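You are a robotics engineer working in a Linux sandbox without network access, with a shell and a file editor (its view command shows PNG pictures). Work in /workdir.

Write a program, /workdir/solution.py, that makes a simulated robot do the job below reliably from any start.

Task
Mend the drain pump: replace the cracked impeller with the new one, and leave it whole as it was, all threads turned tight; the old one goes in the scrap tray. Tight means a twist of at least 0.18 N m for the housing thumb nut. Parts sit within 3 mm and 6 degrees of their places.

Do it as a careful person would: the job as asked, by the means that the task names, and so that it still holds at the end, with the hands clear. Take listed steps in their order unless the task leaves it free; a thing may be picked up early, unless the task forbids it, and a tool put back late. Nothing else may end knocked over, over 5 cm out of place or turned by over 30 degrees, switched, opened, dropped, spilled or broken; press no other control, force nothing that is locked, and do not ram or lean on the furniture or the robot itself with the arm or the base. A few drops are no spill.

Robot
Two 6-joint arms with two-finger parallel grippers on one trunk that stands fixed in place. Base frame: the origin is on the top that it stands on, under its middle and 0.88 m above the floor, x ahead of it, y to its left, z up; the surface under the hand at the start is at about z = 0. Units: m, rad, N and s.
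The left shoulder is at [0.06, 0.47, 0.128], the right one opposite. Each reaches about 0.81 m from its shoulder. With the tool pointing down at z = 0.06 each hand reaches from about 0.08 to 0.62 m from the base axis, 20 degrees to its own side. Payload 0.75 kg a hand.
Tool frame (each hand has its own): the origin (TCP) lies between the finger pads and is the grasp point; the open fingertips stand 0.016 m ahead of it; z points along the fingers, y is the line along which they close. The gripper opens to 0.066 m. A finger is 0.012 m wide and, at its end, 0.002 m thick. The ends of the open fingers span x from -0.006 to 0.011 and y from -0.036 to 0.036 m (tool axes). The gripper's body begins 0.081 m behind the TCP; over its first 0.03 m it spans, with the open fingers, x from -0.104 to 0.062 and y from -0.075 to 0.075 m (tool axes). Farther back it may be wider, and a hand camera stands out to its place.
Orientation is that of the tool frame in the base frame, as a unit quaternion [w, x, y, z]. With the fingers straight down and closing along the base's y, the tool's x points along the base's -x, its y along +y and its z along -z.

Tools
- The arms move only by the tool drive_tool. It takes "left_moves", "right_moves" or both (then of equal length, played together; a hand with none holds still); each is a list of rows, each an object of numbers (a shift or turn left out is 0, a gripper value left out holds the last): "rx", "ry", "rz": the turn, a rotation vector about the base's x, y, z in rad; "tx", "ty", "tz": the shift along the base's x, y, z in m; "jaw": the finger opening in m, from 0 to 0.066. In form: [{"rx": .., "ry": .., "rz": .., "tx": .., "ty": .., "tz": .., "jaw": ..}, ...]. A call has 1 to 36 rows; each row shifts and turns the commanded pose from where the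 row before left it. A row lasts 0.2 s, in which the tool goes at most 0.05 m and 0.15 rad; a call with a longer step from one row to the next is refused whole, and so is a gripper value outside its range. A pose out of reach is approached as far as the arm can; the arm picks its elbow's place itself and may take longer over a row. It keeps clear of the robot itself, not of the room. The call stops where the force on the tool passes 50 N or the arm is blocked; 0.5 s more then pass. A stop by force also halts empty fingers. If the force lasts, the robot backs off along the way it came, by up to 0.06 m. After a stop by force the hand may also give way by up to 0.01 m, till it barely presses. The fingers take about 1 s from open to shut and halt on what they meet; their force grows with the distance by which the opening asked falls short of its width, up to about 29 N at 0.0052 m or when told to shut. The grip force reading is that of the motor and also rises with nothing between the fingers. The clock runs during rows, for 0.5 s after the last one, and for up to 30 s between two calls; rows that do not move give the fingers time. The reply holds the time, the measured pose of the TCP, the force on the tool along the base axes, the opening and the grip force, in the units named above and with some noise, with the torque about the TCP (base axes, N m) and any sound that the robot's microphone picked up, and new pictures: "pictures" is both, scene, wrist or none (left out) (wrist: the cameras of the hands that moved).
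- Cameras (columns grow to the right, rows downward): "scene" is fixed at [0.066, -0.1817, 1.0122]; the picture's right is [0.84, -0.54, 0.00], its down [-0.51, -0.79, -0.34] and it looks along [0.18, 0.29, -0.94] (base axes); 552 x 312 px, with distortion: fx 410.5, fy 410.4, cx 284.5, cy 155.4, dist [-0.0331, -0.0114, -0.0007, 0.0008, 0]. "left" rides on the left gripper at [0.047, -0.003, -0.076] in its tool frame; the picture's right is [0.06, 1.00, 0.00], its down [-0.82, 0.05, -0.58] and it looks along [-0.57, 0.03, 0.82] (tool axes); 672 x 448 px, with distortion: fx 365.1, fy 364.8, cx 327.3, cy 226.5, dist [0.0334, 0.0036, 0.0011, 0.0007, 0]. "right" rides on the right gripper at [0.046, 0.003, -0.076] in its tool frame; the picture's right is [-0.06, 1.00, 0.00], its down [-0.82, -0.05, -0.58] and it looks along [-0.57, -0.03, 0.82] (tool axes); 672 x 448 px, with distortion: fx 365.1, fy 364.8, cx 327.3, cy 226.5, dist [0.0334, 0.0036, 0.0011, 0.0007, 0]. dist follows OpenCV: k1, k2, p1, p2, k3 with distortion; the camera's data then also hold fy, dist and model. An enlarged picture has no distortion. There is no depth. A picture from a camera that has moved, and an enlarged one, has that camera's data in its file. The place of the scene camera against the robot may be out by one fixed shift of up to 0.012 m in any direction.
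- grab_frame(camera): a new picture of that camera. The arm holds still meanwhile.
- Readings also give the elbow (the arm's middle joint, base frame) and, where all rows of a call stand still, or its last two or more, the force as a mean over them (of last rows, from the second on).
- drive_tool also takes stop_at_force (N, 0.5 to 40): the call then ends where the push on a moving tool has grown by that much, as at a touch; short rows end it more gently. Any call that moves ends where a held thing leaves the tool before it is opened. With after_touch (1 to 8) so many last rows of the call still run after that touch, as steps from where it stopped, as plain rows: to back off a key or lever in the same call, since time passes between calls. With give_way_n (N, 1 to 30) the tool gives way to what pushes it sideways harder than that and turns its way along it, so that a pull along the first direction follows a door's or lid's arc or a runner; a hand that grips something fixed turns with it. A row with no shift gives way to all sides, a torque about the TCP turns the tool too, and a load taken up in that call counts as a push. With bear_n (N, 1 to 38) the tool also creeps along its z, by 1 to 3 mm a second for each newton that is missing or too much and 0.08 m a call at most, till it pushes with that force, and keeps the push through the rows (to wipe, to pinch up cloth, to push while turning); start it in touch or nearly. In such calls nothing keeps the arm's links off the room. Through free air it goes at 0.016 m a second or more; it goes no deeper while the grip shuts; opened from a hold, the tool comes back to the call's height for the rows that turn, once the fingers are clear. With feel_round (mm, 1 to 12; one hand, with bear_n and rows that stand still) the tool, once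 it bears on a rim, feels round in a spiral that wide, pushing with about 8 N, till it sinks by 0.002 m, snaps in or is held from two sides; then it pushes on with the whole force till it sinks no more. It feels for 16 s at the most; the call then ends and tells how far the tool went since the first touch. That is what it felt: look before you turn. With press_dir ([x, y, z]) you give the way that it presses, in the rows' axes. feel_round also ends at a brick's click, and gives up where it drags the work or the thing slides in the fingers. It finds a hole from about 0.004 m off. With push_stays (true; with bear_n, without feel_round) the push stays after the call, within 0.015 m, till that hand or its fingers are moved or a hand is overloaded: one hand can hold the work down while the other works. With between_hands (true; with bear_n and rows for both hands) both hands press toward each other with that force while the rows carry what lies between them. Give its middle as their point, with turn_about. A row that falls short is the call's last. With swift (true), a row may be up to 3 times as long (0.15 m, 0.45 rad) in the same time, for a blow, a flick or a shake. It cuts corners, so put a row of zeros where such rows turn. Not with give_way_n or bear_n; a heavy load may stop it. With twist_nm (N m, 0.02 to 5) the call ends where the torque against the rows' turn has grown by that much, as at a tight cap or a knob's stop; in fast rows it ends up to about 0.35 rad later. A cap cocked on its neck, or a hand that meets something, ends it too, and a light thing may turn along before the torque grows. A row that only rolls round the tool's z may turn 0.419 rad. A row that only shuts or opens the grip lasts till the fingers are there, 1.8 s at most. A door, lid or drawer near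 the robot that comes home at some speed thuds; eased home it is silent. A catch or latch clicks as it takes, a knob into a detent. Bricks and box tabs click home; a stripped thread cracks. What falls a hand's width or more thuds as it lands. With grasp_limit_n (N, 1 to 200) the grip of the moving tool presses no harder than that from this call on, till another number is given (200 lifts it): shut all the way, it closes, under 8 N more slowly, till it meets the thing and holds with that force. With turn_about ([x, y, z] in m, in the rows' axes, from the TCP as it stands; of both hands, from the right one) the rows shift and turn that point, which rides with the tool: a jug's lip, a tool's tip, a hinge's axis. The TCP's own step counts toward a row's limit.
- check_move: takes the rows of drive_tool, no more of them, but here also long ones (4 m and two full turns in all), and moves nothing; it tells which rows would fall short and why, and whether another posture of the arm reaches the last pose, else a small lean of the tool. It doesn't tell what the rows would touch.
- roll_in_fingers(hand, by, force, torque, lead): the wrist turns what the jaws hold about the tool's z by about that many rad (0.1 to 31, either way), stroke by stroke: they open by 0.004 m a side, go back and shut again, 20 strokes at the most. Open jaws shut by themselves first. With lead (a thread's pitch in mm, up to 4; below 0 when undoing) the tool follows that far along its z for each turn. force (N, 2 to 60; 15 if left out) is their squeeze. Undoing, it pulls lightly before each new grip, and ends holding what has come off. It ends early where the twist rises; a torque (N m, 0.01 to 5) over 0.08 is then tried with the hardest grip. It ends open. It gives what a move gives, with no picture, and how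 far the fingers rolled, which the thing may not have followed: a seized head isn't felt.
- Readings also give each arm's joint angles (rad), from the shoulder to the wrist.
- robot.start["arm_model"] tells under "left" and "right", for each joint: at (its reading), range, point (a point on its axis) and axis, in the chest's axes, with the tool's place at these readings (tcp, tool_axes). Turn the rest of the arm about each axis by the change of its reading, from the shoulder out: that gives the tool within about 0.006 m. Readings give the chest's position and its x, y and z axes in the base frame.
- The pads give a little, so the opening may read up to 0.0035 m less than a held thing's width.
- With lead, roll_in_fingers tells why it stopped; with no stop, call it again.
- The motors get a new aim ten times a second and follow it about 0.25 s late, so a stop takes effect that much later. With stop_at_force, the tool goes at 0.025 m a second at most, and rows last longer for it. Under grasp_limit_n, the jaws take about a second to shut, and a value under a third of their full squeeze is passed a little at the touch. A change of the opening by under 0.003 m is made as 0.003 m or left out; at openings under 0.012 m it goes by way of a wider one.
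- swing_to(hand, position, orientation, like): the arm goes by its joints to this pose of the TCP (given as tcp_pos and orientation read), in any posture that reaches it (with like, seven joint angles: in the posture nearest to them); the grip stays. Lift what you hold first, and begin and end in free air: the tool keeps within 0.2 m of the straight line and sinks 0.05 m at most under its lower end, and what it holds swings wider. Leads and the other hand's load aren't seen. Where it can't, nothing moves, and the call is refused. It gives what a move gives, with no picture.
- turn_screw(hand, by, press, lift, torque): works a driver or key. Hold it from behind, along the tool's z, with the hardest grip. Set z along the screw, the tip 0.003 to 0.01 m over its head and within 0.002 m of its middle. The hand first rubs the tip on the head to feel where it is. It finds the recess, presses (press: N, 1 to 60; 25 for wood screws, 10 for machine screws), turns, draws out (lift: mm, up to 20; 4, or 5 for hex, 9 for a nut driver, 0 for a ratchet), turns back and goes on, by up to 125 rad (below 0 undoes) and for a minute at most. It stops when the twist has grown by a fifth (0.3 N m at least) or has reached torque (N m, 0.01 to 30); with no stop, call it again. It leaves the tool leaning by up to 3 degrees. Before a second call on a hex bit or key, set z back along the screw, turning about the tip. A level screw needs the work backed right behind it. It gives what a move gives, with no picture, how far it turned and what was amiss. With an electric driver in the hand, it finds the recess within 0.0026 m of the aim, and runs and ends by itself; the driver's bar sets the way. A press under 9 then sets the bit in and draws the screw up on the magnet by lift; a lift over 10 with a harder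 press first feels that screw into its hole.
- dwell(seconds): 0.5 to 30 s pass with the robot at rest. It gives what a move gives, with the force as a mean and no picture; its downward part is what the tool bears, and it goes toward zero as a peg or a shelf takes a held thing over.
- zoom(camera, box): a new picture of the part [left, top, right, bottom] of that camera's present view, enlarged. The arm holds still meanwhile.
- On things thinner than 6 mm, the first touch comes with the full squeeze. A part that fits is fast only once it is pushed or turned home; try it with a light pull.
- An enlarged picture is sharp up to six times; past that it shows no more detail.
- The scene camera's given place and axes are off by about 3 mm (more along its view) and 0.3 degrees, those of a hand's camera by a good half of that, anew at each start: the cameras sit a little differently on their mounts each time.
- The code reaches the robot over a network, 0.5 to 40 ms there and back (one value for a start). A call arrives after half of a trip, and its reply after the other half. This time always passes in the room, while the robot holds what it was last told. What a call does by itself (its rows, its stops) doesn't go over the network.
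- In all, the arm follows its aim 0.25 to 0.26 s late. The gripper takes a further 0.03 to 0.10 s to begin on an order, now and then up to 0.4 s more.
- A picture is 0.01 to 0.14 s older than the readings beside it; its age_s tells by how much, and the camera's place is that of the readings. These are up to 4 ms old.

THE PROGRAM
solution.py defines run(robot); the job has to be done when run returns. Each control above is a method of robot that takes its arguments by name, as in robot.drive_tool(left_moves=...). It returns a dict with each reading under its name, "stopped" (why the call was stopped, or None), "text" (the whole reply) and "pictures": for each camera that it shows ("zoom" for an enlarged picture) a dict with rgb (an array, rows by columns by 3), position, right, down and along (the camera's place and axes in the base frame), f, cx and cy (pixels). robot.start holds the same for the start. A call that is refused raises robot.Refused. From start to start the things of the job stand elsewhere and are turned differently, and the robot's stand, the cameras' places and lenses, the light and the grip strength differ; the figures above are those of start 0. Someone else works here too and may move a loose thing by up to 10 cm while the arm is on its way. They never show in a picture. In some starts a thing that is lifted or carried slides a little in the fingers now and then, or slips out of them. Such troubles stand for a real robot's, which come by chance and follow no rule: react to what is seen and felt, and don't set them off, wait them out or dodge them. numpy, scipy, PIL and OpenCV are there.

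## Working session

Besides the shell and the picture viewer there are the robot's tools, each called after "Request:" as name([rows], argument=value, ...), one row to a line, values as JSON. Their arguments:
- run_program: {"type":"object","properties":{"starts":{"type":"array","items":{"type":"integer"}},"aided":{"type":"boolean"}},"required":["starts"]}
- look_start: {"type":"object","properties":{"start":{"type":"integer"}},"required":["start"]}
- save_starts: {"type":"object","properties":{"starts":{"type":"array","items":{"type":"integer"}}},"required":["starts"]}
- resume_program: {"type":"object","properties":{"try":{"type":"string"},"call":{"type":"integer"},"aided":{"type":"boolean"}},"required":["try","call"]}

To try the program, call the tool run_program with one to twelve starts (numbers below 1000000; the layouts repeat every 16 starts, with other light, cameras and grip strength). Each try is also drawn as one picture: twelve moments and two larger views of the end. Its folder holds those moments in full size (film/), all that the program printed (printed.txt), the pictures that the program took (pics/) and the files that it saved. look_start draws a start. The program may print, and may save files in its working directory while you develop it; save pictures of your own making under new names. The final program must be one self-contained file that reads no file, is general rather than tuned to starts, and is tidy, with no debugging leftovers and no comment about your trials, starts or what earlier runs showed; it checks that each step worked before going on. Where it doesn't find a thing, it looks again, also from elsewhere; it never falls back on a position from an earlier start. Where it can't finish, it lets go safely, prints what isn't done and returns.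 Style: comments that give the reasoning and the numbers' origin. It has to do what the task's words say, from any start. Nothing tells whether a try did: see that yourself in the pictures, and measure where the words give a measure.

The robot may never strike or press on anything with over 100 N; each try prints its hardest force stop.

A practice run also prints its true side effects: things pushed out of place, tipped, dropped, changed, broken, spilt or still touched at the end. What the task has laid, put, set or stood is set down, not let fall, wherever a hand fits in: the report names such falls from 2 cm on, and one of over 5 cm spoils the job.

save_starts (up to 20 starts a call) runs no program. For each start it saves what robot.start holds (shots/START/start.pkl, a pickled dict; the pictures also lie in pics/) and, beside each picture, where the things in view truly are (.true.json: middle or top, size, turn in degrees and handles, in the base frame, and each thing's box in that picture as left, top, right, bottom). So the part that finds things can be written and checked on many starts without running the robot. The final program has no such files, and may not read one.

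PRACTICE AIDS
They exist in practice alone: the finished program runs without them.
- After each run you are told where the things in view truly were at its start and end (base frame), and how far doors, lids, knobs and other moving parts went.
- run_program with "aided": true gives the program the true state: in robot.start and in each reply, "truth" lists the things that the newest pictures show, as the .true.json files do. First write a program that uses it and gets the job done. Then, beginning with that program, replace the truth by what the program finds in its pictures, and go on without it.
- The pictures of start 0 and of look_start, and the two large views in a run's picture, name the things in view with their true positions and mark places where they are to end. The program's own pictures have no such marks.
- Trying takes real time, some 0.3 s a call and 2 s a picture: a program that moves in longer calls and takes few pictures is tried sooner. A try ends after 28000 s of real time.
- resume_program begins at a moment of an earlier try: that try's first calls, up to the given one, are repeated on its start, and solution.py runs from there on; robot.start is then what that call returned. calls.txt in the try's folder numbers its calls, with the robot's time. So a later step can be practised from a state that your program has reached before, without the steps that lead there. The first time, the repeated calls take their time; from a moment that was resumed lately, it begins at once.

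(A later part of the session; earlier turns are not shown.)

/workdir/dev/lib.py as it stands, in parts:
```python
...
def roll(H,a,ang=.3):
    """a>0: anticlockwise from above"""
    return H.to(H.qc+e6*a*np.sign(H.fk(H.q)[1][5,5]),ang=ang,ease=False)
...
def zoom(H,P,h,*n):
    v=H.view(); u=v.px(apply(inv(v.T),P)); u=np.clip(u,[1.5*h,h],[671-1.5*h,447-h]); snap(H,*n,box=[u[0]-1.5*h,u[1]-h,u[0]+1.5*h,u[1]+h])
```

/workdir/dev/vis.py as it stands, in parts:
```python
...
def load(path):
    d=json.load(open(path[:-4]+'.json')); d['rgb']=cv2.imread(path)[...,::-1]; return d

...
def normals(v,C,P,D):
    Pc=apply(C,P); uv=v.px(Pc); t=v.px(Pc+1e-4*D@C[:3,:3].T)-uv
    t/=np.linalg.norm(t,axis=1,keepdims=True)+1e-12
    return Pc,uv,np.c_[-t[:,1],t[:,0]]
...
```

View /workdir/pics/m1.png

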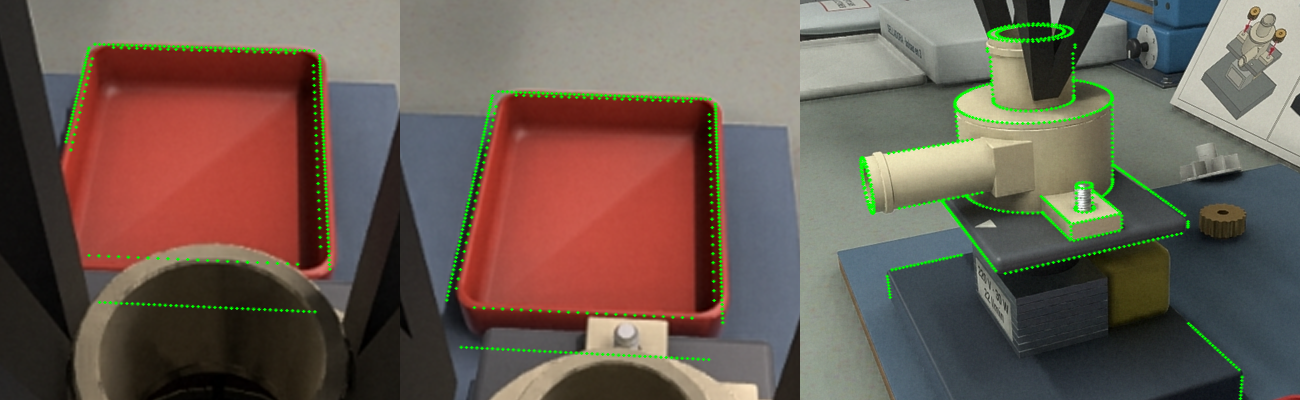

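```bash
mkdir -p /workdir/src && cd /workdir/src && cat > a_head.py <<'E'
"""Mend the drain pump: swap the cracked impeller for the new one and close the pump again.

The order of work: undo both thumb nuts, lift off the housing, pull the cracked impeller and lay it
in the scrap tray, push the new one home, put the housing back, and turn both nuts tight.

The hands lie some millimetres and degrees from where they are read, while the impeller and the
housing have about 1 mm of play on their pins. So all close work is steered by the hand cameras:
outline models of the parts are fitted to the edges in a picture, which places the hand against the
pump, and a part in the hand, to about 0.3 mm. No colours are used, as each camera has its own cast.

Poses are 4 x 4 matrices in the base frame. Lengths are in m, except in the shape models (mm).
"""
import copy
import itertools

import cv2
import numpy as np
from numpy.linalg import inv, norm
from scipy.optimize import least_squares
from scipy.spatial.transform import Rotation

MM = 0.001
DEG = np.pi / 180
UP = np.array([0.0, 0.0, 1.0])


class Setback(Exception):
    """A step did not work out; it is worth another try."""


class GiveUp(Exception):
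    """The job cannot be finished."""


# ---------------------------------------------------------------------------------------- poses

def pose(rotation, position):
    T = np.eye(4)
    T[:3, :3], T[:3, 3] = rotation, position
    return T


def shift(x=0.0, y=0.0, z=0.0):
    return pose(np.eye(3), (x, y, z))


def turn(x=0.0, y=0.0, z=0.0):
    """The rotation with this rotation vector."""
    return pose(cv2.Rodrigues(np.array([x, y, z], float))[0], 0)


def apply(T, points):
    return np.asarray(points) @ T[:3, :3].T + T[:3, 3]


def between(A, B):
    """The shift and the rotation vector, along the base axes, that lead from A to B."""
    return np.r_[B[:3, 3] - A[:3, 3], Rotation.from_matrix(B[:3, :3] @ A[:3, :3].T).as_rotvec()]


def moved(T, step):
    """The inverse of between: moved(A, between(A, B)) is B."""
    return pose((turn(*step[3:]) @ T)[:3, :3], T[:3, 3] + step[:3])


def unit(vectors):
    return vectors / (norm(vectors, axis=-1, keepdims=True) + 1e-12)


def heading(vector):
    return np.arctan2(vector[1], vector[0])


def tilt(T):
    return np.arccos(np.clip(T[2, 2], -1, 1))


def upright(T):
    return shift(*T[:3, 3]) @ turn(z=heading(T[:3, 0]))


DOWN = turn(y=np.pi)  # fingers down, closing along y; the hand's camera then looks toward +x


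E
cat > b_shapes.py <<'E'
# --------------------------------------------------------------------------------------- shapes

class Prism:
    """A prism over an anticlockwise polygon, given in mm. A shape model is a list of prisms.

    show names the edges that can be seen in pictures: t(op), b(ottom), s(ides). A solid prism is
    convex and hides what lies behind it. With rounding, it is the core of a body that is so much
    larger all round and whose edges show only against the background.
    """

    def __init__(self, corners, z0, z1, show="tbs", solid=True, rounding=0.0):
        ring = np.c_[corners, np.zeros(len(corners))] * MM
        low, high = z0 * MM * UP, z1 * MM * UP
        faces = unit(np.cross(np.roll(ring, -1, 0) - ring, UP))
        samples = []
        for a, b, face, last in zip(ring, np.roll(ring, -1, 0), faces, np.roll(faces, 1, 0)):
            edges = {"t": (a + high, b + high, UP), "b": (a + low, b + low, -UP),
                     "s": (a + low, a + high, last)}
            for start, end, other in (edges[kind] for kind in show):
                count = int(np.ceil(norm(end - start) / (2 * MM)))
                sharp = not rounding and face @ other < 0.5
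                samples += [np.r_[start + (end - start) * (k + 0.5) / count, unit(end - start),
                                  face, other, sharp] for k in range(count)]
        samples = np.array(samples).reshape(-1, 13)
        self.points, self.sharp, self.rounding = samples[:, :3], samples[:, 12] > 0, rounding * MM
        self.vectors = samples[:, 3:12].reshape(-1, 3, 3)  # along the edge; its two faces' normals
        self.solid = solid
        ring = ring[::max(1, len(ring) // 16)]  # 16 sides are enough for hiding things
        self.hull = np.vstack([ring + low, ring + high])
        self.normals = np.vstack([unit(np.cross(np.roll(ring, -1, 0) - ring, UP)), -UP, UP])
        self.anchors = np.vstack([ring, low, high])

    def placed(self, T):
        other = copy.copy(self)
        other.points, other.hull, other.anchors = (
            apply(T, p) for p in (self.points, self.hull, self.anchors))
        other.vectors, other.normals = (v @ T[:3, :3].T for v in (self.vectors, self.normals))
        return other

    def edges(self, eye):
        """Points on the edges that face the eye, and the edges' directions there."""
        sight = eye - self.points
        facing = (np.einsum("ijk,ik->ij", self.vectors[:, 1:], sight) > 0).sum(1)
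        seen = (facing == 1) | (facing == 2) & self.sharp
        points, vectors = self.points[seen], self.vectors[seen]
        if self.rounding:
            out = unit(np.cross(sight[seen], vectors[:, 0]))
            side = np.sign((out * vectors[:, 1:].sum(1)).sum(1, keepdims=True))
            points = points + self.rounding * side * out
        return points, vectors[:, 0]

    def hides(self, points, eye):
        """Which of the points' lines of sight pass more than 0.3 mm deep through this prism."""
        room = (self.normals * self.anchors).sum(1) - 0.3 * MM - points @ self.normals.T
        rate = (eye - points) @ self.normals.T + 1e-15
        crossing = room / rate
        return np.where(rate < 0, crossing, 0).max(1) < np.where(rate > 0, crossing, 1).min(1)


def cylinder(radius, z0, z1, show="tbs", solid=True):
    angles = np.linspace(0, 2 * np.pi, max(16, int(3.2 * radius)), endpoint=False)
    return Prism(radius * np.c_[np.cos(angles), np.sin(angles)], z0, z1, show, solid)


def box(x0, x1, y0, y1, z0, z1, show="tbs", solid=True, rounding=0.0):
    r = rounding
    corners = [(x0 + r, y0 + r), (x1 - r, y0 + r), (x1 - r, y1 - r), (x0 + r, y1 - r)]
    return Prism(corners, z0 + r, z1 - r, show, solid, rounding)


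def knurl():
    """A thumb nut's rim of 18 trapezoid teeth."""
    angles = (20 * np.arange(18)[:, None] + [-5.5, -2.7, 2.7, 5.5]).ravel() * DEG
    radii = np.tile([12.25, 13.3, 13.3, 12.25], 18)
    return Prism(np.c_[radii * np.cos(angles), radii * np.sin(angles)], 4, 14, "tb", solid=False)


def placed(T, model):
    return [prism.placed(T) for prism in model]


def outline(model, T, eye, thin=1):
    """The visible edge points of a model at pose T (each thin-th), with the edges' directions."""
    eye = apply(inv(T), eye)
    points, along = (np.vstack(x)[::thin] for x in zip(*(prism.edges(eye) for prism in model)))
    for prism in model:
        if prism.solid:
            seen = ~prism.hides(points, eye)
            points, along = points[seen], along[seen]
    return apply(T, points), along @ T[:3, :3].T


# The sizes are measured from close pictures of the parts. The pump's frame has its origin where the
# shaft meets the top of the motor's plate; the studs lie along y and the outlet points along -x.
# Each loose part has its origin in the middle of its underside.
BOARD_DROP, TABLE_DROP = 82 * MM, 94 * MM  # from the plate down to the work board and to the table
STUD_Y, STUD_TOP, SHAFT_TOP = 47 * MM, 17 * MM, 21.5 * MM
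MOTOR = [
    box(-55, 55, -75, 75, -82, -64, "ts", rounding=2),  # foot
    box(-26, 54, -34, 34, -68, -25, ""),  # core and coil
    box(-38, 38, -58, 58, -7, 0, rounding=2),  # plate
    cylinder(26.3, 0, 3.4, "t"), cylinder(26.9, 0, 2.4, "t"),  # boss and its sealing ring
    cylinder(2.9, 7, 20.5, "ts"), cylinder(5.5, 5, 7),  # shaft and its washer
    Prism([(-29, -34), (-29, -26.7), (-36.4, -30.3)], 0, 0, "t", solid=False),  # painted arrow
    *(cylinder(2.9, 0, 15.8).placed(shift(y=y)) for y in (STUD_Y, -STUD_Y)),
]
HOUSING = [
    cylinder(31, 0, 35.6), box(-10, 10, -57, 57, 0, 6.8),  # body and ears
    *(cylinder(3.6, 0, 6.8, solid=False, show="tb").placed(shift(y=y)) for y in (STUD_Y, -STUD_Y)),
    cylinder(16, 35.6, 54, "bs"), cylinder(16.9, 55, 57, "s"),  # neck and its bead
    cylinder(16, 50, 61.8, "t"), cylinder(13, 50, 61.8, "t", solid=False),  # its rim
    box(-26, -10, -29, -10, 9, 29, ""),  # root of the outlet
    *placed(shift(0, -18.6 * MM, 19 * MM) @ turn(y=-np.pi / 2),  # outlet
            [cylinder(10, 30, 63, "s"), cylinder(10, 0, 71.6, "t"),
             cylinder(7.8, 60, 71.6, "t", solid=False)]),
]
NUT = [knurl(), cylinder(12.2, 4, 14, ""), cylinder(13.2, 4, 14, "s", solid=False),
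       cylinder(8, 0, 4, "bs"), cylinder(3.3, 0, 14, "tb", solid=False)]  # collar and hole
IMPELLER = [cylinder(21.1, 0, 1.6), cylinder(6.55, 1.6, 22.4, "ts"),  # disc, hub and six vanes
            *(box(5, 20.6, -1, 1, 1.6, 11.8, "ts").placed(turn(z=(30 + 60 * k) * DEG))
              for k in range(6))]
TRAY = [box(-50, 50, -60, 60, 0, 25, "tb", rounding=1.5), box(-47, 47, -57, 57, 4, 25, "t", False)]


E
cat > c_vision.py <<'E'
# --------------------------------------------------------------------------------------- vision

GOOD_FIT = 0.6  # a right fit finds edges under 0.7 to 0.95 of an outline, a wrong one under 0.5


class View:
    """A picture without distortion, with the pose T of its camera and a mask of usable pixels."""

    def __init__(self, picture):
        self.f = np.array([picture["f"], picture.get("fy", picture["f"])])
        self.middle = np.array([picture["cx"], picture["cy"]])
        rgb = np.ascontiguousarray(picture["rgb"])
        if picture.get("dist") is not None:
            K = np.vstack([np.c_[np.diag(self.f), self.middle], UP])
            maps = cv2.initUndistortRectifyMap(K, np.array(picture["dist"], float), None, K,
                                               rgb.shape[1::-1], cv2.CV_32FC1)
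            rgb = cv2.remap(rgb, *maps, cv2.INTER_CUBIC, borderMode=cv2.BORDER_REPLICATE)
        axes = np.array([picture["right"], picture["down"], picture["along"]]).T
        self.T = pose(Rotation.from_matrix(axes).as_matrix(), picture["position"])
        self.size = np.array(rgb.shape[1::-1])
        # The square root gives edges in the shade about the weight of those in the light.
        self.image = cv2.GaussianBlur(16 * np.sqrt(rgb.astype(np.float32) + 4), (0, 0), 0.7)
        self.mask = np.zeros(rgb.shape[:2], np.uint8)
        self.mask[8:-8, 14:-14] = 1  # undistorting smears the border
        self.responses = {}

    def pixels(self, points):
        local = (np.asarray(points) - self.T[:3, 3]) @ self.T[:3, :3]
        return local[..., :2] / np.maximum(local[..., 2:], 5 * MM) * self.f + self.middle

    def scale(self, point):
        """Pixels per metre at this point."""
        return self.f[0] / max((point - self.T[:3, 3]) @ self.T[:3, 2], 0.02)

    def at_height(self, pixel, z):
        ray = self.T[:3, :3] @ np.r_[(pixel - self.middle) / self.f, 1]
        return self.T[:3, 3] + ray * (z - self.T[2, 3]) / ray[2]

    def usable(self, pixels):
        column, row = np.clip(pixels, 0, self.size - 1).astype(int).T
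        return self.mask[row, column] > 0

    def cover(self, points):
        """Leave out the convex body with these corners, and 4 pixels round it."""
        hull = cv2.convexHull(self.pixels(points).round().astype(np.int32))
        cv2.fillPoly(self.mask, [hull], 0)
        cv2.polylines(self.mask, [hull], True, 0, 8)
        self.responses = {}

    def across(self, points, along):
        """The pixels of edge points, and the directions across the edges in the picture."""
        pixels = self.pixels(points)
        tangent = unit(self.pixels(points + 0.1 * MM * along) - pixels)
        return pixels, tangent[:, ::-1] * [-1, 1]

    def nearest_edges(self, pixels, across, span):
        """For each pixel, the offset of the best edge within span, and its strength (0: none)."""
        offsets = np.arange(-span - 1, span + 1.1, 0.5)
        lines = pixels[:, None] + offsets[:, None] * across[:, None]
        profile = 0
        for side in (-1.5, 0, 1.5):  # three lines side by side even out the grain
            x, y = (lines + side * across[:, None, ::-1] * [1, -1]).astype(np.float32).T
            profile = profile + cv2.remap(self.image, x.T, y.T, cv2.INTER_LINEAR,
                                          borderMode=cv2.BORDER_REPLICATE) / 3
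        slope = np.sqrt(((profile[:, 2:] - profile[:, :-2]) ** 2).mean(2))
        before, here, after, offsets = slope[:, :-2], slope[:, 1:-1], slope[:, 2:], offsets[2:-2]
        peak = (here > before) & (here >= after) & (here > 2)  # grain stays under 2 a pixel
        merit = peak * np.sqrt(here) * np.exp(-(offsets / span) ** 2)
        best = np.arange(len(pixels)), merit.argmax(1)
        a, b, c = before[best], here[best], after[best]
        vertex = np.clip(0.5 * (a - c) / (a - 2 * b + c - 1e-9), -0.5, 0.5)
        return offsets[best[1]] + 0.5 * vertex, b * peak[best]

    def response(self, shrink):
        """How clearly an edge runs across each of 8 directions, in a picture so many times smaller."""
        if not self.responses:
            smooth = cv2.GaussianBlur(self.image, (0, 0), 0.7)
            dx, dy = (cv2.Sobel(smooth, -1, k, 1 - k, scale=1 / 8) for k in (1, 0))
            slopes = np.array([np.sqrt(((dx * np.cos(a) + dy * np.sin(a)) ** 2).mean(2))
                               for a in np.arange(8) * np.pi / 8], np.float32)
            slopes /= slopes.max(0) + 4  # so that strong edges do not drown faint ones
            self.responses[0] = (slopes - np.roll(slopes, 4, 0)) * self.mask
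        if shrink not in self.responses:
            self.responses[shrink] = np.array([cv2.GaussianBlur(r, (0, 0), shrink)[::shrink, ::shrink]
                                               for r in self.responses[0]])
        return self.responses[shrink]


def search(view, model, guesses, span, grain):
    """Slide each guessed pose by up to span, at its height, to where its outline meets most edges.

    grain is how far the outline may lie off the edges. Returns (merit, pose) pairs, best first.
    """
    found = []
    for T in guesses:
        scale = view.scale(T[:3, 3])
        shrink = max(1, round(grain * scale))
        reach = int(np.ceil(span * scale / shrink))
        pixels, across = view.across(*outline(model, T, view.T[:3, 3], thin=2))
        seen = (abs(pixels - view.size / 2) < view.size / 2 + reach * shrink).all(1)
        if seen.sum() < 20:
            continue
        column, row = (pixels[seen] / shrink).round().astype(int).T + reach + 1
        direction = (heading(across[seen].T) * 8 / np.pi).round().astype(int) % 8
        padded = np.pad(view.response(shrink), [(0, 0)] + [(2 * reach + 1, 2 * reach + 2)] * 2)
        windows = np.lib.stride_tricks.sliding_window_view(padded, (2 * reach + 1,) * 2, (1, 2))
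        merit = sum(windows[index] for index in zip(direction, row, column)) / len(pixels)
        slide = (np.array(np.unravel_index(merit.argmax(), merit.shape))[::-1] - reach) * shrink
        place = view.at_height(view.pixels(T[:3, 3]) + slide, T[2, 3])
        found.append((merit.max() * np.hypot(1.5, shrink), pose(T[:3, :3], place)))
    return sorted(found, key=lambda entry: -entry[0])


def refine(view, model, T, level, spans):
    """Pull a model's outline onto the nearest edges by robust Gauss-Newton steps."""
    free = [0, 1, 2, 5] if level else list(range(6))
    damping = np.diag(np.array([1e3] * 3 + [10] * 3)[free])
    for span in spans:
        points, along = outline(model, T, view.T[:3, 3])
        pixels, across = view.across(points, along)
        seen = view.usable(pixels)
        if seen.sum() < 40:
            return 0.0, T
        local, pixels, across = apply(inv(T), points[seen]), pixels[seen], across[seen]
        offset, strength = view.nearest_edges(pixels, across, span)
        edges = pixels + offset[:, None] * across
        rates = np.array([((view.pixels(points[seen] + 1e-6 * axis) - pixels) * across).sum(1)
                          for axis in np.eye(3)]).T / 1e-6
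        J = np.c_[rates, np.cross(points[seen] - T[:3, 3], rates)][:, free]
        for _ in range(5):
            miss = ((edges - view.pixels(apply(T, local))) * across).sum(1)
            weighted = J.T * (strength / (strength + 6) / (1 + (4 * miss / span) ** 2))
            step = np.zeros(6)
            step[free] = np.linalg.solve(weighted @ J + damping, weighted @ miss)
            T = moved(T, step)
    return np.mean((abs(miss) < 1) & (strength > 0)), T


def fit(view, model, guesses, level=False):
    """The best fit near the guessed poses: the share of the outline that lies on edges, and the pose.

    With level, the tilt stays as guessed.
    """
    fits = [refine(view, model, T, level, (8, 6, 4, 3, 2, 2)) for T in guesses]
    for a, b, c in ((1, 1, 1), (-1, -1, 1), (1, -1, -1), (-1, 1, -1)):
        # An outline can catch on a neighbouring edge, so shake it by 1% in depth and 1.5 degrees.
        T = max(fits, key=lambda entry: entry[0])[1]
        shake = np.r_[0.01 * c * (T[:3, 3] - view.T[:3, 3]), 0.02 * np.array([a, b, 0]) * (not level)]
        fits.append(refine(view, model, moved(T, shake), level, (6, 4, 3, 2, 2)))
    return max(fits, key=lambda entry: entry[0])


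# One finger in the tool frame with the grip shut (mm): three of its edges, and its corners.
FINGER_EDGES = MM * np.array([[(-0.6, 0, 16.3), (-17.3, 4.6, -30)],
                              [(-0.6, -0.1, 16.3), (9.1, -0.1, 16.3)],
                              [(9.1, 2.5, 16.3), (18.6, 21.8, -30)]])
FINGER_HULLS = [MM * np.array(corners) for corners in (
    [(-0.6, 0, 16.3), (9.1, 0, 16.3), (9.1, 2.5, 16.3), (22.7, 30, -50), (-33.5, 9, -75)],
    [(22.7, 30, -50), (30, 60, -60), (-30, 60, -75), (-33.5, 9, -75)])]


def on_fingers(points, opening):
    """These points of the finger model, on each of the two fingers."""
    return [(points + [0, opening / 2, 0]) * [1, side, 1] for side in (1, -1)]


def find_mount(view, mount, opening):
    """Correct a camera's pose on its hand, which is up to 4 mm off, by where it sees the fingers."""
    ends = np.vstack(on_fingers(FINGER_EDGES, opening))
    points = np.linspace(ends[:, 0], ends[:, 1], 18)[1:-1].reshape(-1, 3)
    along = np.tile(unit(ends[:, 1] - ends[:, 0]), (16, 1))

    def seen_after(step):
        view.T = moved(mount, step)
        return view.across(points, along)

    def misses(step, edges, across):
        return np.r_[((edges - seen_after(step)[0]) * across).sum(1), 300 * step]

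    grid = itertools.product(*(np.linspace(-4 * MM, 4 * MM, count) for count in (9, 11, 5)))
    step = max((np.r_[offset, 0, 0, 0] for offset in grid),
               key=lambda s: np.minimum(view.nearest_edges(*seen_after(s), 2)[1], 25).mean())
    for span in (8, 4, 2):
        pixels, across = seen_after(step)
        offset, strength = view.nearest_edges(pixels, across, span)
        found = pixels + offset[:, None] * across, across * (strength > 6)[:, None]
        step = least_squares(misses, step, args=found, loss="soft_l1", f_scale=0.5, x_scale=MM).x
    return moved(mount, step)


E
cat > d_arm.py <<'E'
# ----------------------------------------------------------------------------------------- arms

JOINTS = [0, 1, 3, 4, 5, 6]  # of the seven joint readings, the third is not used
# Shoulder and elbow stick, then slip by 1 to 4 mm at the hand; the wrist joints hardly do. So the
# last millimetres are made by the wrist alone, with the shoulder's lift if the height is off.
WRIST, WRIST_AND_LIFT = [3, 4, 5], [1, 3, 4, 5]
# How far (rad) the command leads each joint while it creeps forward (first row) and backward, with
# the hand 0.37 m from the shoulder, and the change per metre of reach. Each move corrects these.
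LEAD = np.array([[4, 3, 0, 1, -6, 6], [-4, -18, -19, -1, -7, -4]]) / 1000
LEAD_PER_REACH = np.array([[0, -25, 0, 0, 0, 0], [0, -95, -25, 0, 0, 0]]) / 1000
ROW_KEYS = ("tx", "ty", "tz", "rx", "ry", "rz")
WIDE_OPEN = 0.066


class Arm:
    """One arm with its gripper and camera. Its moves aim at true poses, not at read ones."""

    def __init__(self, robot, name):
        self.robot, self.name, self.side = robot, name, 1 if name == "left" else -1
        model = robot.start["arm_model"][name]
        self.axes = unit(np.array(model["axis"], float)[JOINTS])
        self.pivots, self.zero, self.limits = (
            np.array(model[key], float)[JOINTS] for key in ("point", "at", "range"))
        self.tool = pose(Rotation.from_matrix(np.array(model["tool_axes"]).T).as_matrix(), model["tcp"])
        chest = robot.start["chest position"]
        self.pivots, self.tool = self.pivots + chest, shift(*chest) @ self.tool
        self.error = np.zeros(6)  # from the read pose to the true one; see correction
        self.held, self.hold = None, np.eye(4)  # the part in the fingers; its pose in the tool frame
        self.lead = LEAD.copy()
        self.read(robot.start)
        self.command = self.q + self.leads(self.q).mean(0)  # the joint angles the motors aim at
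        view = View(robot.start["pictures"][name])
        self.mount = find_mount(view, inv(self.reading) @ view.T, self.opening)

    # Kinematics

    def forward(self, q):
        """The tool's pose and its Jacobian at these joint angles."""
        T, axes, pivots = np.eye(4), [], []
        for axis, pivot, angle in zip(self.axes, self.pivots, q - self.zero):
            axes.append(T[:3, :3] @ axis)
            pivots.append(apply(T, pivot))
            T = T @ shift(*pivot) @ turn(*axis * angle) @ shift(*-pivot)
        T = T @ self.tool
        return T, np.c_[np.cross(axes, T[:3, 3] - np.array(pivots)), axes].T

    def solve(self, target, q):
        """The joint angles for a read pose, in the posture of q."""
        for _ in range(40):
            T, J = self.forward(q)
            step = np.linalg.solve(J, between(T, target))
            q = q + step * min(1, 0.3 / (abs(step[:5]).max() + 1e-12))
            if abs(step).max() < 1e-5:
                break
        return np.r_[q[:5], (q[5] + np.pi) % (2 * np.pi) - np.pi]

    def stretch(self, target):
        """The distance from the shoulder to the wrist, which is 0.2 m behind the TCP."""
        return norm(apply(self.as_read(target), -0.2 * UP) - self.pivots[1])

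    def reaches(self, target):
        """Whether the arm works well there: elbow bent (straight, it spans 0.606 m), no joint at a stop."""
        if self.stretch(target) > 0.590:
            return False
        goal = self.as_read(target)
        q = self.solve(goal, self.q)
        return (norm(between(self.forward(q)[0], goal)) < MM
                and (q > self.limits[:, 0] + 0.05).all() and (q < self.limits[:, 1] - 0.05).all())

    def drawn_in(self, target):
        """The pose, moved toward the shoulder at its height as far as is needed to reach it."""
        inward = unit(self.pivots[1, :2] - target[:2, 3])
        for _ in range(200):
            if self.stretch(target) > 0.597:
                target = shift(*inward * MM) @ target
        return target

    # True and read poses

    def correction(self, T):
        """The reading's error near T. Its rotation arises in the arm, so it swings round with it."""
        swing = turn(z=heading(T[:3, 3] - self.pivots[1]))
        return np.r_[self.error[:3], apply(swing, self.error[3:])]

    def as_read(self, target):
        return moved(target, -self.correction(target))

    @property
    def pose(self):
        return moved(self.reading, self.correction(self.reading))

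    def is_at(self, true_pose):
        step = between(self.reading, true_pose)
        swing = turn(z=-heading(true_pose[:3, 3] - self.pivots[1]))
        self.error = np.r_[step[:3], apply(swing, step[3:])]

    def off(self, target):
        """What is left of the way to a pose of the hand, measured at the underside of what it holds."""
        return between(self.pose @ self.hold, target @ self.hold)

    # Motion

    def read(self, reply):
        w, x, y, z = reply[self.name + "_orientation"]
        self.reading = pose(Rotation.from_quat([x, y, z, w]).as_matrix(), reply[self.name + "_tcp_pos"])
        # The pose is read more finely than the joints are.
        self.q = self.solve(self.reading, np.array(reply[self.name + "_joint angles"])[JOINTS])
        self.opening = reply[self.name + "_gripper_width"]
        self.push, self.twist = reply[self.name + "_ft_force"][2], reply[self.name + "_wrist_torque"][2]
        self.sounds = " ".join(line for line in reply["text"].splitlines() if line.startswith("heard"))

    def leads(self, q):
        reach = norm(self.forward(q)[0][:2, 3] - self.pivots[1, :2])
        return self.lead + LEAD_PER_REACH * (reach - 0.37)

    def rows_to(self, command, pace=0.03, spin=0.13, ease=False):
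        """Rows that take the motors' aim to these joint angles, the TCP along a straight line."""
        start, first, last = self.command, self.forward(self.command)[0], self.forward(command)[0]
        line = last[:3, 3] - first[:3, 3]
        way = [self.forward(q)[0] for q in np.linspace(start, command, 5)]
        angle = 4 * max(norm(between(A, B)[3:]) for A, B in zip(way, way[1:]))
        count = int(max(norm(line) / pace, angle / spin)) + 1
        shares = np.cumsum([1] * (count - 1) + ([0.6, 0.3, 0.1] if ease else [1])) / count
        rows, T = [], first
        for share in shares:
            rotation = self.forward(start + share * (command - start))[0][:3, :3]
            # The robot rounds rows to four places; do the same, so as not to lose track of its aim.
            step = between(T, pose(rotation, first[:3, 3] + share * line)).round(4)
            rows.append(dict(zip(ROW_KEYS, step.tolist())))
            T = moved(T, step)
        self.command = self.solve(T, command)
        return rows

    def drive(self, rows):
        for first in range(0, len(rows), 36):
            reply = self.robot.drive_tool(**{self.name + "_moves": rows[first:first + 36]})
            self.read(reply)
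            if reply["stopped"]:
                self.read(self.robot.dwell(seconds=1))  # fingers that have lost their hold shut
            lost = self.held and self.opening < self.held.width - 8 * MM
            if reply["stopped"] or lost:
                self.command = self.q + self.leads(self.q).mean(0)
                why = f"the {self.held.name} slipped out" if lost else reply["stopped"]
                if lost:
                    self.forget_held()
                raise Setback(why)

    def go(self, target, joints=None, pace=0.03, jaw=None, touching=False):
        """Move to a true pose in one go, leading each joint by what its friction takes.

        With joints, only these move, and the tilt that comes of it is let be.
        """
        goal = self.as_read(self.drawn_in(target))
        before, J = self.q, self.forward(self.q)[1]
        if joints is None:
            way = between(self.reading, goal)
            q = self.solve(goal, before)
            first, last = (np.linalg.solve(j, way) for j in (J, self.forward(q)[1]))
            first[5] = last[5] = q[5] - before[5]  # the roll may take the long way round
        else:
            way = between(self.reading @ self.hold, goal @ self.hold)
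            J[:3] += np.cross(J[3:].T, self.reading[:3, :3] @ self.hold[:3, 3]).T
            kept = [0, 1, 5] if joints == WRIST else [0, 1, 2, 5]
            first = last = np.zeros(6)
            last[joints] = np.linalg.solve(J[np.ix_(kept, joints)], way[kept])
            q = before + last

        def led(angles, motion):
            forward, backward = self.leads(angles)
            return angles + (forward + backward + (forward - backward) * np.clip(motion / 0.002, -1, 1)) / 2

        rows = self.rows_to(led(before, first))
        rows += self.rows_to(led(q, last), pace, ease=abs(q - before).max() > 0.02)
        if jaw is not None:
            rows[0]["jaw"] = jaw
        self.drive(rows)
        if not touching:
            gain = np.where(abs(self.q - before) < 0.002, 0.7, 0.4)  # more for a joint that stuck
            share = np.where([last > 0, last < 0], 1, 0.2) * (abs(last) > 0.003)
            share[:, 3:5] = 1  # these two have next to no play, so both directions are as one
            self.lead += gain * share * np.clip(q - self.q, -0.01, 0.01)

    def steer(self, aim, tolerance, tries=8):
        """Move until the hand is within tolerance of the pose that aim() gives after each move."""
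        target = aim()
        for _ in range(tries):
            off = self.off(target)
            sideways, height, lean = norm(off[:2]), abs(off[2]), norm(off[3:5])
            if sideways < tolerance and height < 1.5 * MM and lean < 1.5 * DEG and abs(off[5]) < 15 * tolerance:
                return
            if sideways > 4 * MM or height > 5 * MM or lean > 1.5 * DEG:
                self.go(target)
            else:
                self.go(target, WRIST_AND_LIFT if height > 1.5 * MM else WRIST)
            target = aim()
        if norm(self.off(target)[:3]) > 4 * MM + tolerance:
            raise Setback("the hand does not get to its place")

    def lower(self, target, joints=None):
        """Sink toward a pose in short steps. Tells whether something stopped the hand above it.

        The arm yields about 1 mm per newton, so the touch stays under 10 N.
        """
        step = 4 * MM
        for _ in range(40):
            left = -self.off(target)[2]
            if left < MM:
                return False
            self.go(shift(z=left - step) @ target, joints, pace=3 * MM, touching=True)
            stuck = left + self.off(target)[2] < 0.2 * step
            if stuck and step > 4 * MM:
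                return True
            step = 7 * MM if stuck else 4 * MM  # one short step may be lost to friction alone
        return True

    def slack(self):
        """Rows that take the strain off the joints, so that the hand neither creeps nor lunges."""
        return self.rows_to(self.q + self.leads(self.q).mean(0))

    def roll_to(self, angle):
        """Rows that roll the last joint to this angle; a pure roll may go at 0.419 rad a row."""
        angle = np.clip(angle, *self.limits[5] * 0.995)
        return self.rows_to(np.r_[self.command[:5], angle], spin=0.4)

    def mean_twist(self):
        """The torque about the vertical, from four readings: one alone has 0.03 N m of noise."""
        readings = [self.twist]
        for _ in range(3):
            self.read(self.robot.dwell(seconds=0.5))
            readings.append(self.twist)
        return np.mean(readings)

    # Gripper and camera

    def grip(self, part):
        self.drive(self.slack() + [{"jaw": 0.0}, {}])
        if abs(self.opening - part.width) > 3.5 * MM:
            self.drive([{"jaw": part.width + 12 * MM}])
            raise Setback(f"the fingers did not close on the {part.name}")
        self.held, self.hold = part, inv(self.pose) @ part.pose

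    def release(self, gap=12 * MM):
        self.drive(self.slack())
        self.forget_held()
        self.drive([{"jaw": min(self.opening + gap, WIDE_OPEN)}, {}])

    def forget_held(self):
        self.held.pose = self.pose @ self.hold
        self.held, self.hold = None, np.eye(4)

    def look(self, at=None, width=None):
        """A picture from the hand, without the fingers; enlarged to this width round a point, if given."""
        if at is None:
            self.lens = view = View(self.robot.grab_frame(camera=self.name)["pictures"][self.name])
        else:
            lens = copy.copy(self.lens)
            lens.T = self.pose @ self.mount
            half = lens.size / 2 * np.clip(width * lens.scale(at) / lens.size[0], 1 / 6, 0.9)
            middle = np.clip(lens.pixels(at), half, lens.size - 1 - half)
            corners = np.r_[middle - half, middle + half].round().astype(int).tolist()
            view = View(self.robot.zoom(camera=self.name, box=corners)["pictures"]["zoom"])
        view.T = self.pose @ self.mount
        for hull in FINGER_HULLS:
            for corners in on_fingers(hull, self.opening):
                view.cover(apply(self.pose, corners))
        return view


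E
cd /workdir; python - <<'E'
import pickle
s=pickle.load(open('shots/0/start.pkl','rb')); print(s.keys()); print(s['pictures']['left'].keys())
E
```

```text
dict_keys(['stopped', 'text', 'time', 'left_tcp_pos', 'left_orientation', 'left_ft_force', 'left_wrist_torque', 'left_gripper_width', 'left_grasp_force', 'left_joint angles', 'left_elbow', 'right_tcp_pos', 'right_orientation', 'right_ft_force', 'right_wrist_torque', 'right_gripper_width', 'right_grasp_force', 'right_joint angles', 'right_elbow', 'chest position', 'chest axes', 'pictures', 'arm_model'])
dict_keys(['position', 'right', 'down', 'along', 'f', 'cx', 'cy', 'fy', 'dist', 'model', 'age_s', 'rgb'])
```

```bash
cd /workdir; ls; ls src dev; cat src/a_head.py src/b_shapes.py
```

```text
dev
mont.py
pics
runs
shots
solution.py
src
start0
tab.py
dev:
__pycache__
arm.py
fing.pkl
fing.py
fing2.py
fing3.py
fit0.py
idp.py
lib.py
log.txt
nutfit.py
par.pkl
pf.py
reach.py
top.py
trayfit.py
vis.py

src:
a_head.py
b_shapes.py
c_vision.py
d_arm.py
"""Mend the drain pump: swap the cracked impeller for the new one and close the pump again.

The order of work: undo both thumb nuts, lift off the housing, pull the cracked impeller and lay it
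in the scrap tray, push the new one home, put the housing back, and turn both nuts tight.

The hands lie some millimetres and degrees from where they are read, while the impeller and the
housing have about 1 mm of play on their pins. So all close work is steered by the hand cameras:
outline models of the parts are fitted to the edges in a picture, which places the hand against the
pump, and a part in the hand, to about 0.3 mm. No colours are used, as each camera has its own cast.

Poses are 4 x 4 matrices in the base frame. Lengths are in m, except in the shape models (mm).
"""
import copy
import itertools

import cv2
import numpy as np
from numpy.linalg import inv, norm
from scipy.optimize import least_squares
from scipy.spatial.transform import Rotation

MM = 0.001
DEG = np.pi / 180
UP = np.array([0.0, 0.0, 1.0])


class Setback(Exception):
    """A step did not work out; it is worth another try."""


class GiveUp(Exception):
    """The job cannot be finished."""


# ---------------------------------------------------------------------------------------- poses

def pose(rotation, position):
    T = np.eye(4)
    T[:3, :3], T[:3, 3] = rotation, position
    return T


def shift(x=0.0, y=0.0, z=0.0):
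    return pose(np.eye(3), (x, y, z))


def turn(x=0.0, y=0.0, z=0.0):
    """The rotation with this rotation vector."""
    return pose(cv2.Rodrigues(np.array([x, y, z], float))[0], 0)


def apply(T, points):
    return np.asarray(points) @ T[:3, :3].T + T[:3, 3]


def between(A, B):
    """The shift and the rotation vector, along the base axes, that lead from A to B."""
    return np.r_[B[:3, 3] - A[:3, 3], Rotation.from_matrix(B[:3, :3] @ A[:3, :3].T).as_rotvec()]


def moved(T, step):
    """The inverse of between: moved(A, between(A, B)) is B."""
    return pose((turn(*step[3:]) @ T)[:3, :3], T[:3, 3] + step[:3])


def unit(vectors):
    return vectors / (norm(vectors, axis=-1, keepdims=True) + 1e-12)


def heading(vector):
    return np.arctan2(vector[1], vector[0])


def tilt(T):
    return np.arccos(np.clip(T[2, 2], -1, 1))


def upright(T):
    return shift(*T[:3, 3]) @ turn(z=heading(T[:3, 0]))


DOWN = turn(y=np.pi)  # fingers down, closing along y; the hand's camera then looks toward +x


# --------------------------------------------------------------------------------------- shapes

class Prism:
    """A prism over an anticlockwise polygon, given in mm. A shape model is a list of prisms.

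    show names the edges that can be seen in pictures: t(op), b(ottom), s(ides). A solid prism is
    convex and hides what lies behind it. With rounding, it is the core of a body that is so much
    larger all round and whose edges show only against the background.
    """

    def __init__(self, corners, z0, z1, show="tbs", solid=True, rounding=0.0):
        ring = np.c_[corners, np.zeros(len(corners))] * MM
        low, high = z0 * MM * UP, z1 * MM * UP
        faces = unit(np.cross(np.roll(ring, -1, 0) - ring, UP))
        samples = []
        for a, b, face, last in zip(ring, np.roll(ring, -1, 0), faces, np.roll(faces, 1, 0)):
            edges = {"t": (a + high, b + high, UP), "b": (a + low, b + low, -UP),
                     "s": (a + low, a + high, last)}
            for start, end, other in (edges[kind] for kind in show):
                count = int(np.ceil(norm(end - start) / (2 * MM)))
                sharp = not rounding and face @ other < 0.5
                samples += [np.r_[start + (end - start) * (k + 0.5) / count, unit(end - start),
                                  face, other, sharp] for k in range(count)]
        samples = np.array(samples).reshape(-1, 13)
        self.points, self.sharp, self.rounding = samples[:, :3], samples[:, 12] > 0, rounding * MM
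        self.vectors = samples[:, 3:12].reshape(-1, 3, 3)  # along the edge; its two faces' normals
        self.solid = solid
        ring = ring[::max(1, len(ring) // 16)]  # 16 sides are enough for hiding things
        self.hull = np.vstack([ring + low, ring + high])
        self.normals = np.vstack([unit(np.cross(np.roll(ring, -1, 0) - ring, UP)), -UP, UP])
        self.anchors = np.vstack([ring, low, high])

    def placed(self, T):
        other = copy.copy(self)
        other.points, other.hull, other.anchors = (
            apply(T, p) for p in (self.points, self.hull, self.anchors))
        other.vectors, other.normals = (v @ T[:3, :3].T for v in (self.vectors, self.normals))
        return other

    def edges(self, eye):
        """Points on the edges that face the eye, and the edges' directions there."""
        sight = eye - self.points
        facing = (np.einsum("ijk,ik->ij", self.vectors[:, 1:], sight) > 0).sum(1)
        seen = (facing == 1) | (facing == 2) & self.sharp
        points, vectors = self.points[seen], self.vectors[seen]
        if self.rounding:
            out = unit(np.cross(sight[seen], vectors[:, 0]))
            side = np.sign((out * vectors[:, 1:].sum(1)).sum(1, keepdims=True))
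            points = points + self.rounding * side * out
        return points, vectors[:, 0]

    def hides(self, points, eye):
        """Which of the points' lines of sight pass more than 0.3 mm deep through this prism."""
        room = (self.normals * self.anchors).sum(1) - 0.3 * MM - points @ self.normals.T
        rate = (eye - points) @ self.normals.T + 1e-15
        crossing = room / rate
        return np.where(rate < 0, crossing, 0).max(1) < np.where(rate > 0, crossing, 1).min(1)


def cylinder(radius, z0, z1, show="tbs", solid=True):
    angles = np.linspace(0, 2 * np.pi, max(16, int(3.2 * radius)), endpoint=False)
    return Prism(radius * np.c_[np.cos(angles), np.sin(angles)], z0, z1, show, solid)


def box(x0, x1, y0, y1, z0, z1, show="tbs", solid=True, rounding=0.0):
    r = rounding
    corners = [(x0 + r, y0 + r), (x1 - r, y0 + r), (x1 - r, y1 - r), (x0 + r, y1 - r)]
    return Prism(corners, z0 + r, z1 - r, show, solid, rounding)


def knurl():
    """A thumb nut's rim of 18 trapezoid teeth."""
    angles = (20 * np.arange(18)[:, None] + [-5.5, -2.7, 2.7, 5.5]).ravel() * DEG
    radii = np.tile([12.25, 13.3, 13.3, 12.25], 18)
    return Prism(np.c_[radii * np.cos(angles), radii * np.sin(angles)], 4, 14, "tb", solid=False)


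def placed(T, model):
    return [prism.placed(T) for prism in model]


def outline(model, T, eye, thin=1):
    """The visible edge points of a model at pose T (each thin-th), with the edges' directions."""
    eye = apply(inv(T), eye)
    points, along = (np.vstack(x)[::thin] for x in zip(*(prism.edges(eye) for prism in model)))
    for prism in model:
        if prism.solid:
            seen = ~prism.hides(points, eye)
            points, along = points[seen], along[seen]
    return apply(T, points), along @ T[:3, :3].T


# The sizes are measured from close pictures of the parts. The pump's frame has its origin where the
# shaft meets the top of the motor's plate; the studs lie along y and the outlet points along -x.
# Each loose part has its origin in the middle of its underside.
BOARD_DROP, TABLE_DROP = 82 * MM, 94 * MM  # from the plate down to the work board and to the table
STUD_Y, STUD_TOP, SHAFT_TOP = 47 * MM, 17 * MM, 21.5 * MM
MOTOR = [
    box(-55, 55, -75, 75, -82, -64, "ts", rounding=2),  # foot
    box(-26, 54, -34, 34, -68, -25, ""),  # core and coil
    box(-38, 38, -58, 58, -7, 0, rounding=2),  # plate
    cylinder(26.3, 0, 3.4, "t"), cylinder(26.9, 0, 2.4, "t"),  # boss and its sealing ring
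    cylinder(2.9, 7, 20.5, "ts"), cylinder(5.5, 5, 7),  # shaft and its washer
    Prism([(-29, -34), (-29, -26.7), (-36.4, -30.3)], 0, 0, "t", solid=False),  # painted arrow
    *(cylinder(2.9, 0, 15.8).placed(shift(y=y)) for y in (STUD_Y, -STUD_Y)),
]
HOUSING = [
    cylinder(31, 0, 35.6), box(-10, 10, -57, 57, 0, 6.8),  # body and ears
    *(cylinder(3.6, 0, 6.8, solid=False, show="tb").placed(shift(y=y)) for y in (STUD_Y, -STUD_Y)),
    cylinder(16, 35.6, 54, "bs"), cylinder(16.9, 55, 57, "s"),  # neck and its bead
    cylinder(16, 50, 61.8, "t"), cylinder(13, 50, 61.8, "t", solid=False),  # its rim
    box(-26, -10, -29, -10, 9, 29, ""),  # root of the outlet
    *placed(shift(0, -18.6 * MM, 19 * MM) @ turn(y=-np.pi / 2),  # outlet
            [cylinder(10, 30, 63, "s"), cylinder(10, 0, 71.6, "t"),
             cylinder(7.8, 60, 71.6, "t", solid=False)]),
]
NUT = [knurl(), cylinder(12.2, 4, 14, ""), cylinder(13.2, 4, 14, "s", solid=False),
       cylinder(8, 0, 4, "bs"), cylinder(3.3, 0, 14, "tb", solid=False)]  # collar and hole
IMPELLER = [cylinder(21.1, 0, 1.6), cylinder(6.55, 1.6, 22.4, "ts"),  # disc, hub and six vanes
            *(box(5, 20.6, -1, 1, 1.6, 11.8, "ts").placed(turn(z=(30 + 60 * k) * DEG))
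              for k in range(6))]
TRAY = [box(-50, 50, -60, 60, 0, 25, "tb", rounding=1.5), box(-47, 47, -57, 57, 4, 25, "t", False)]
```

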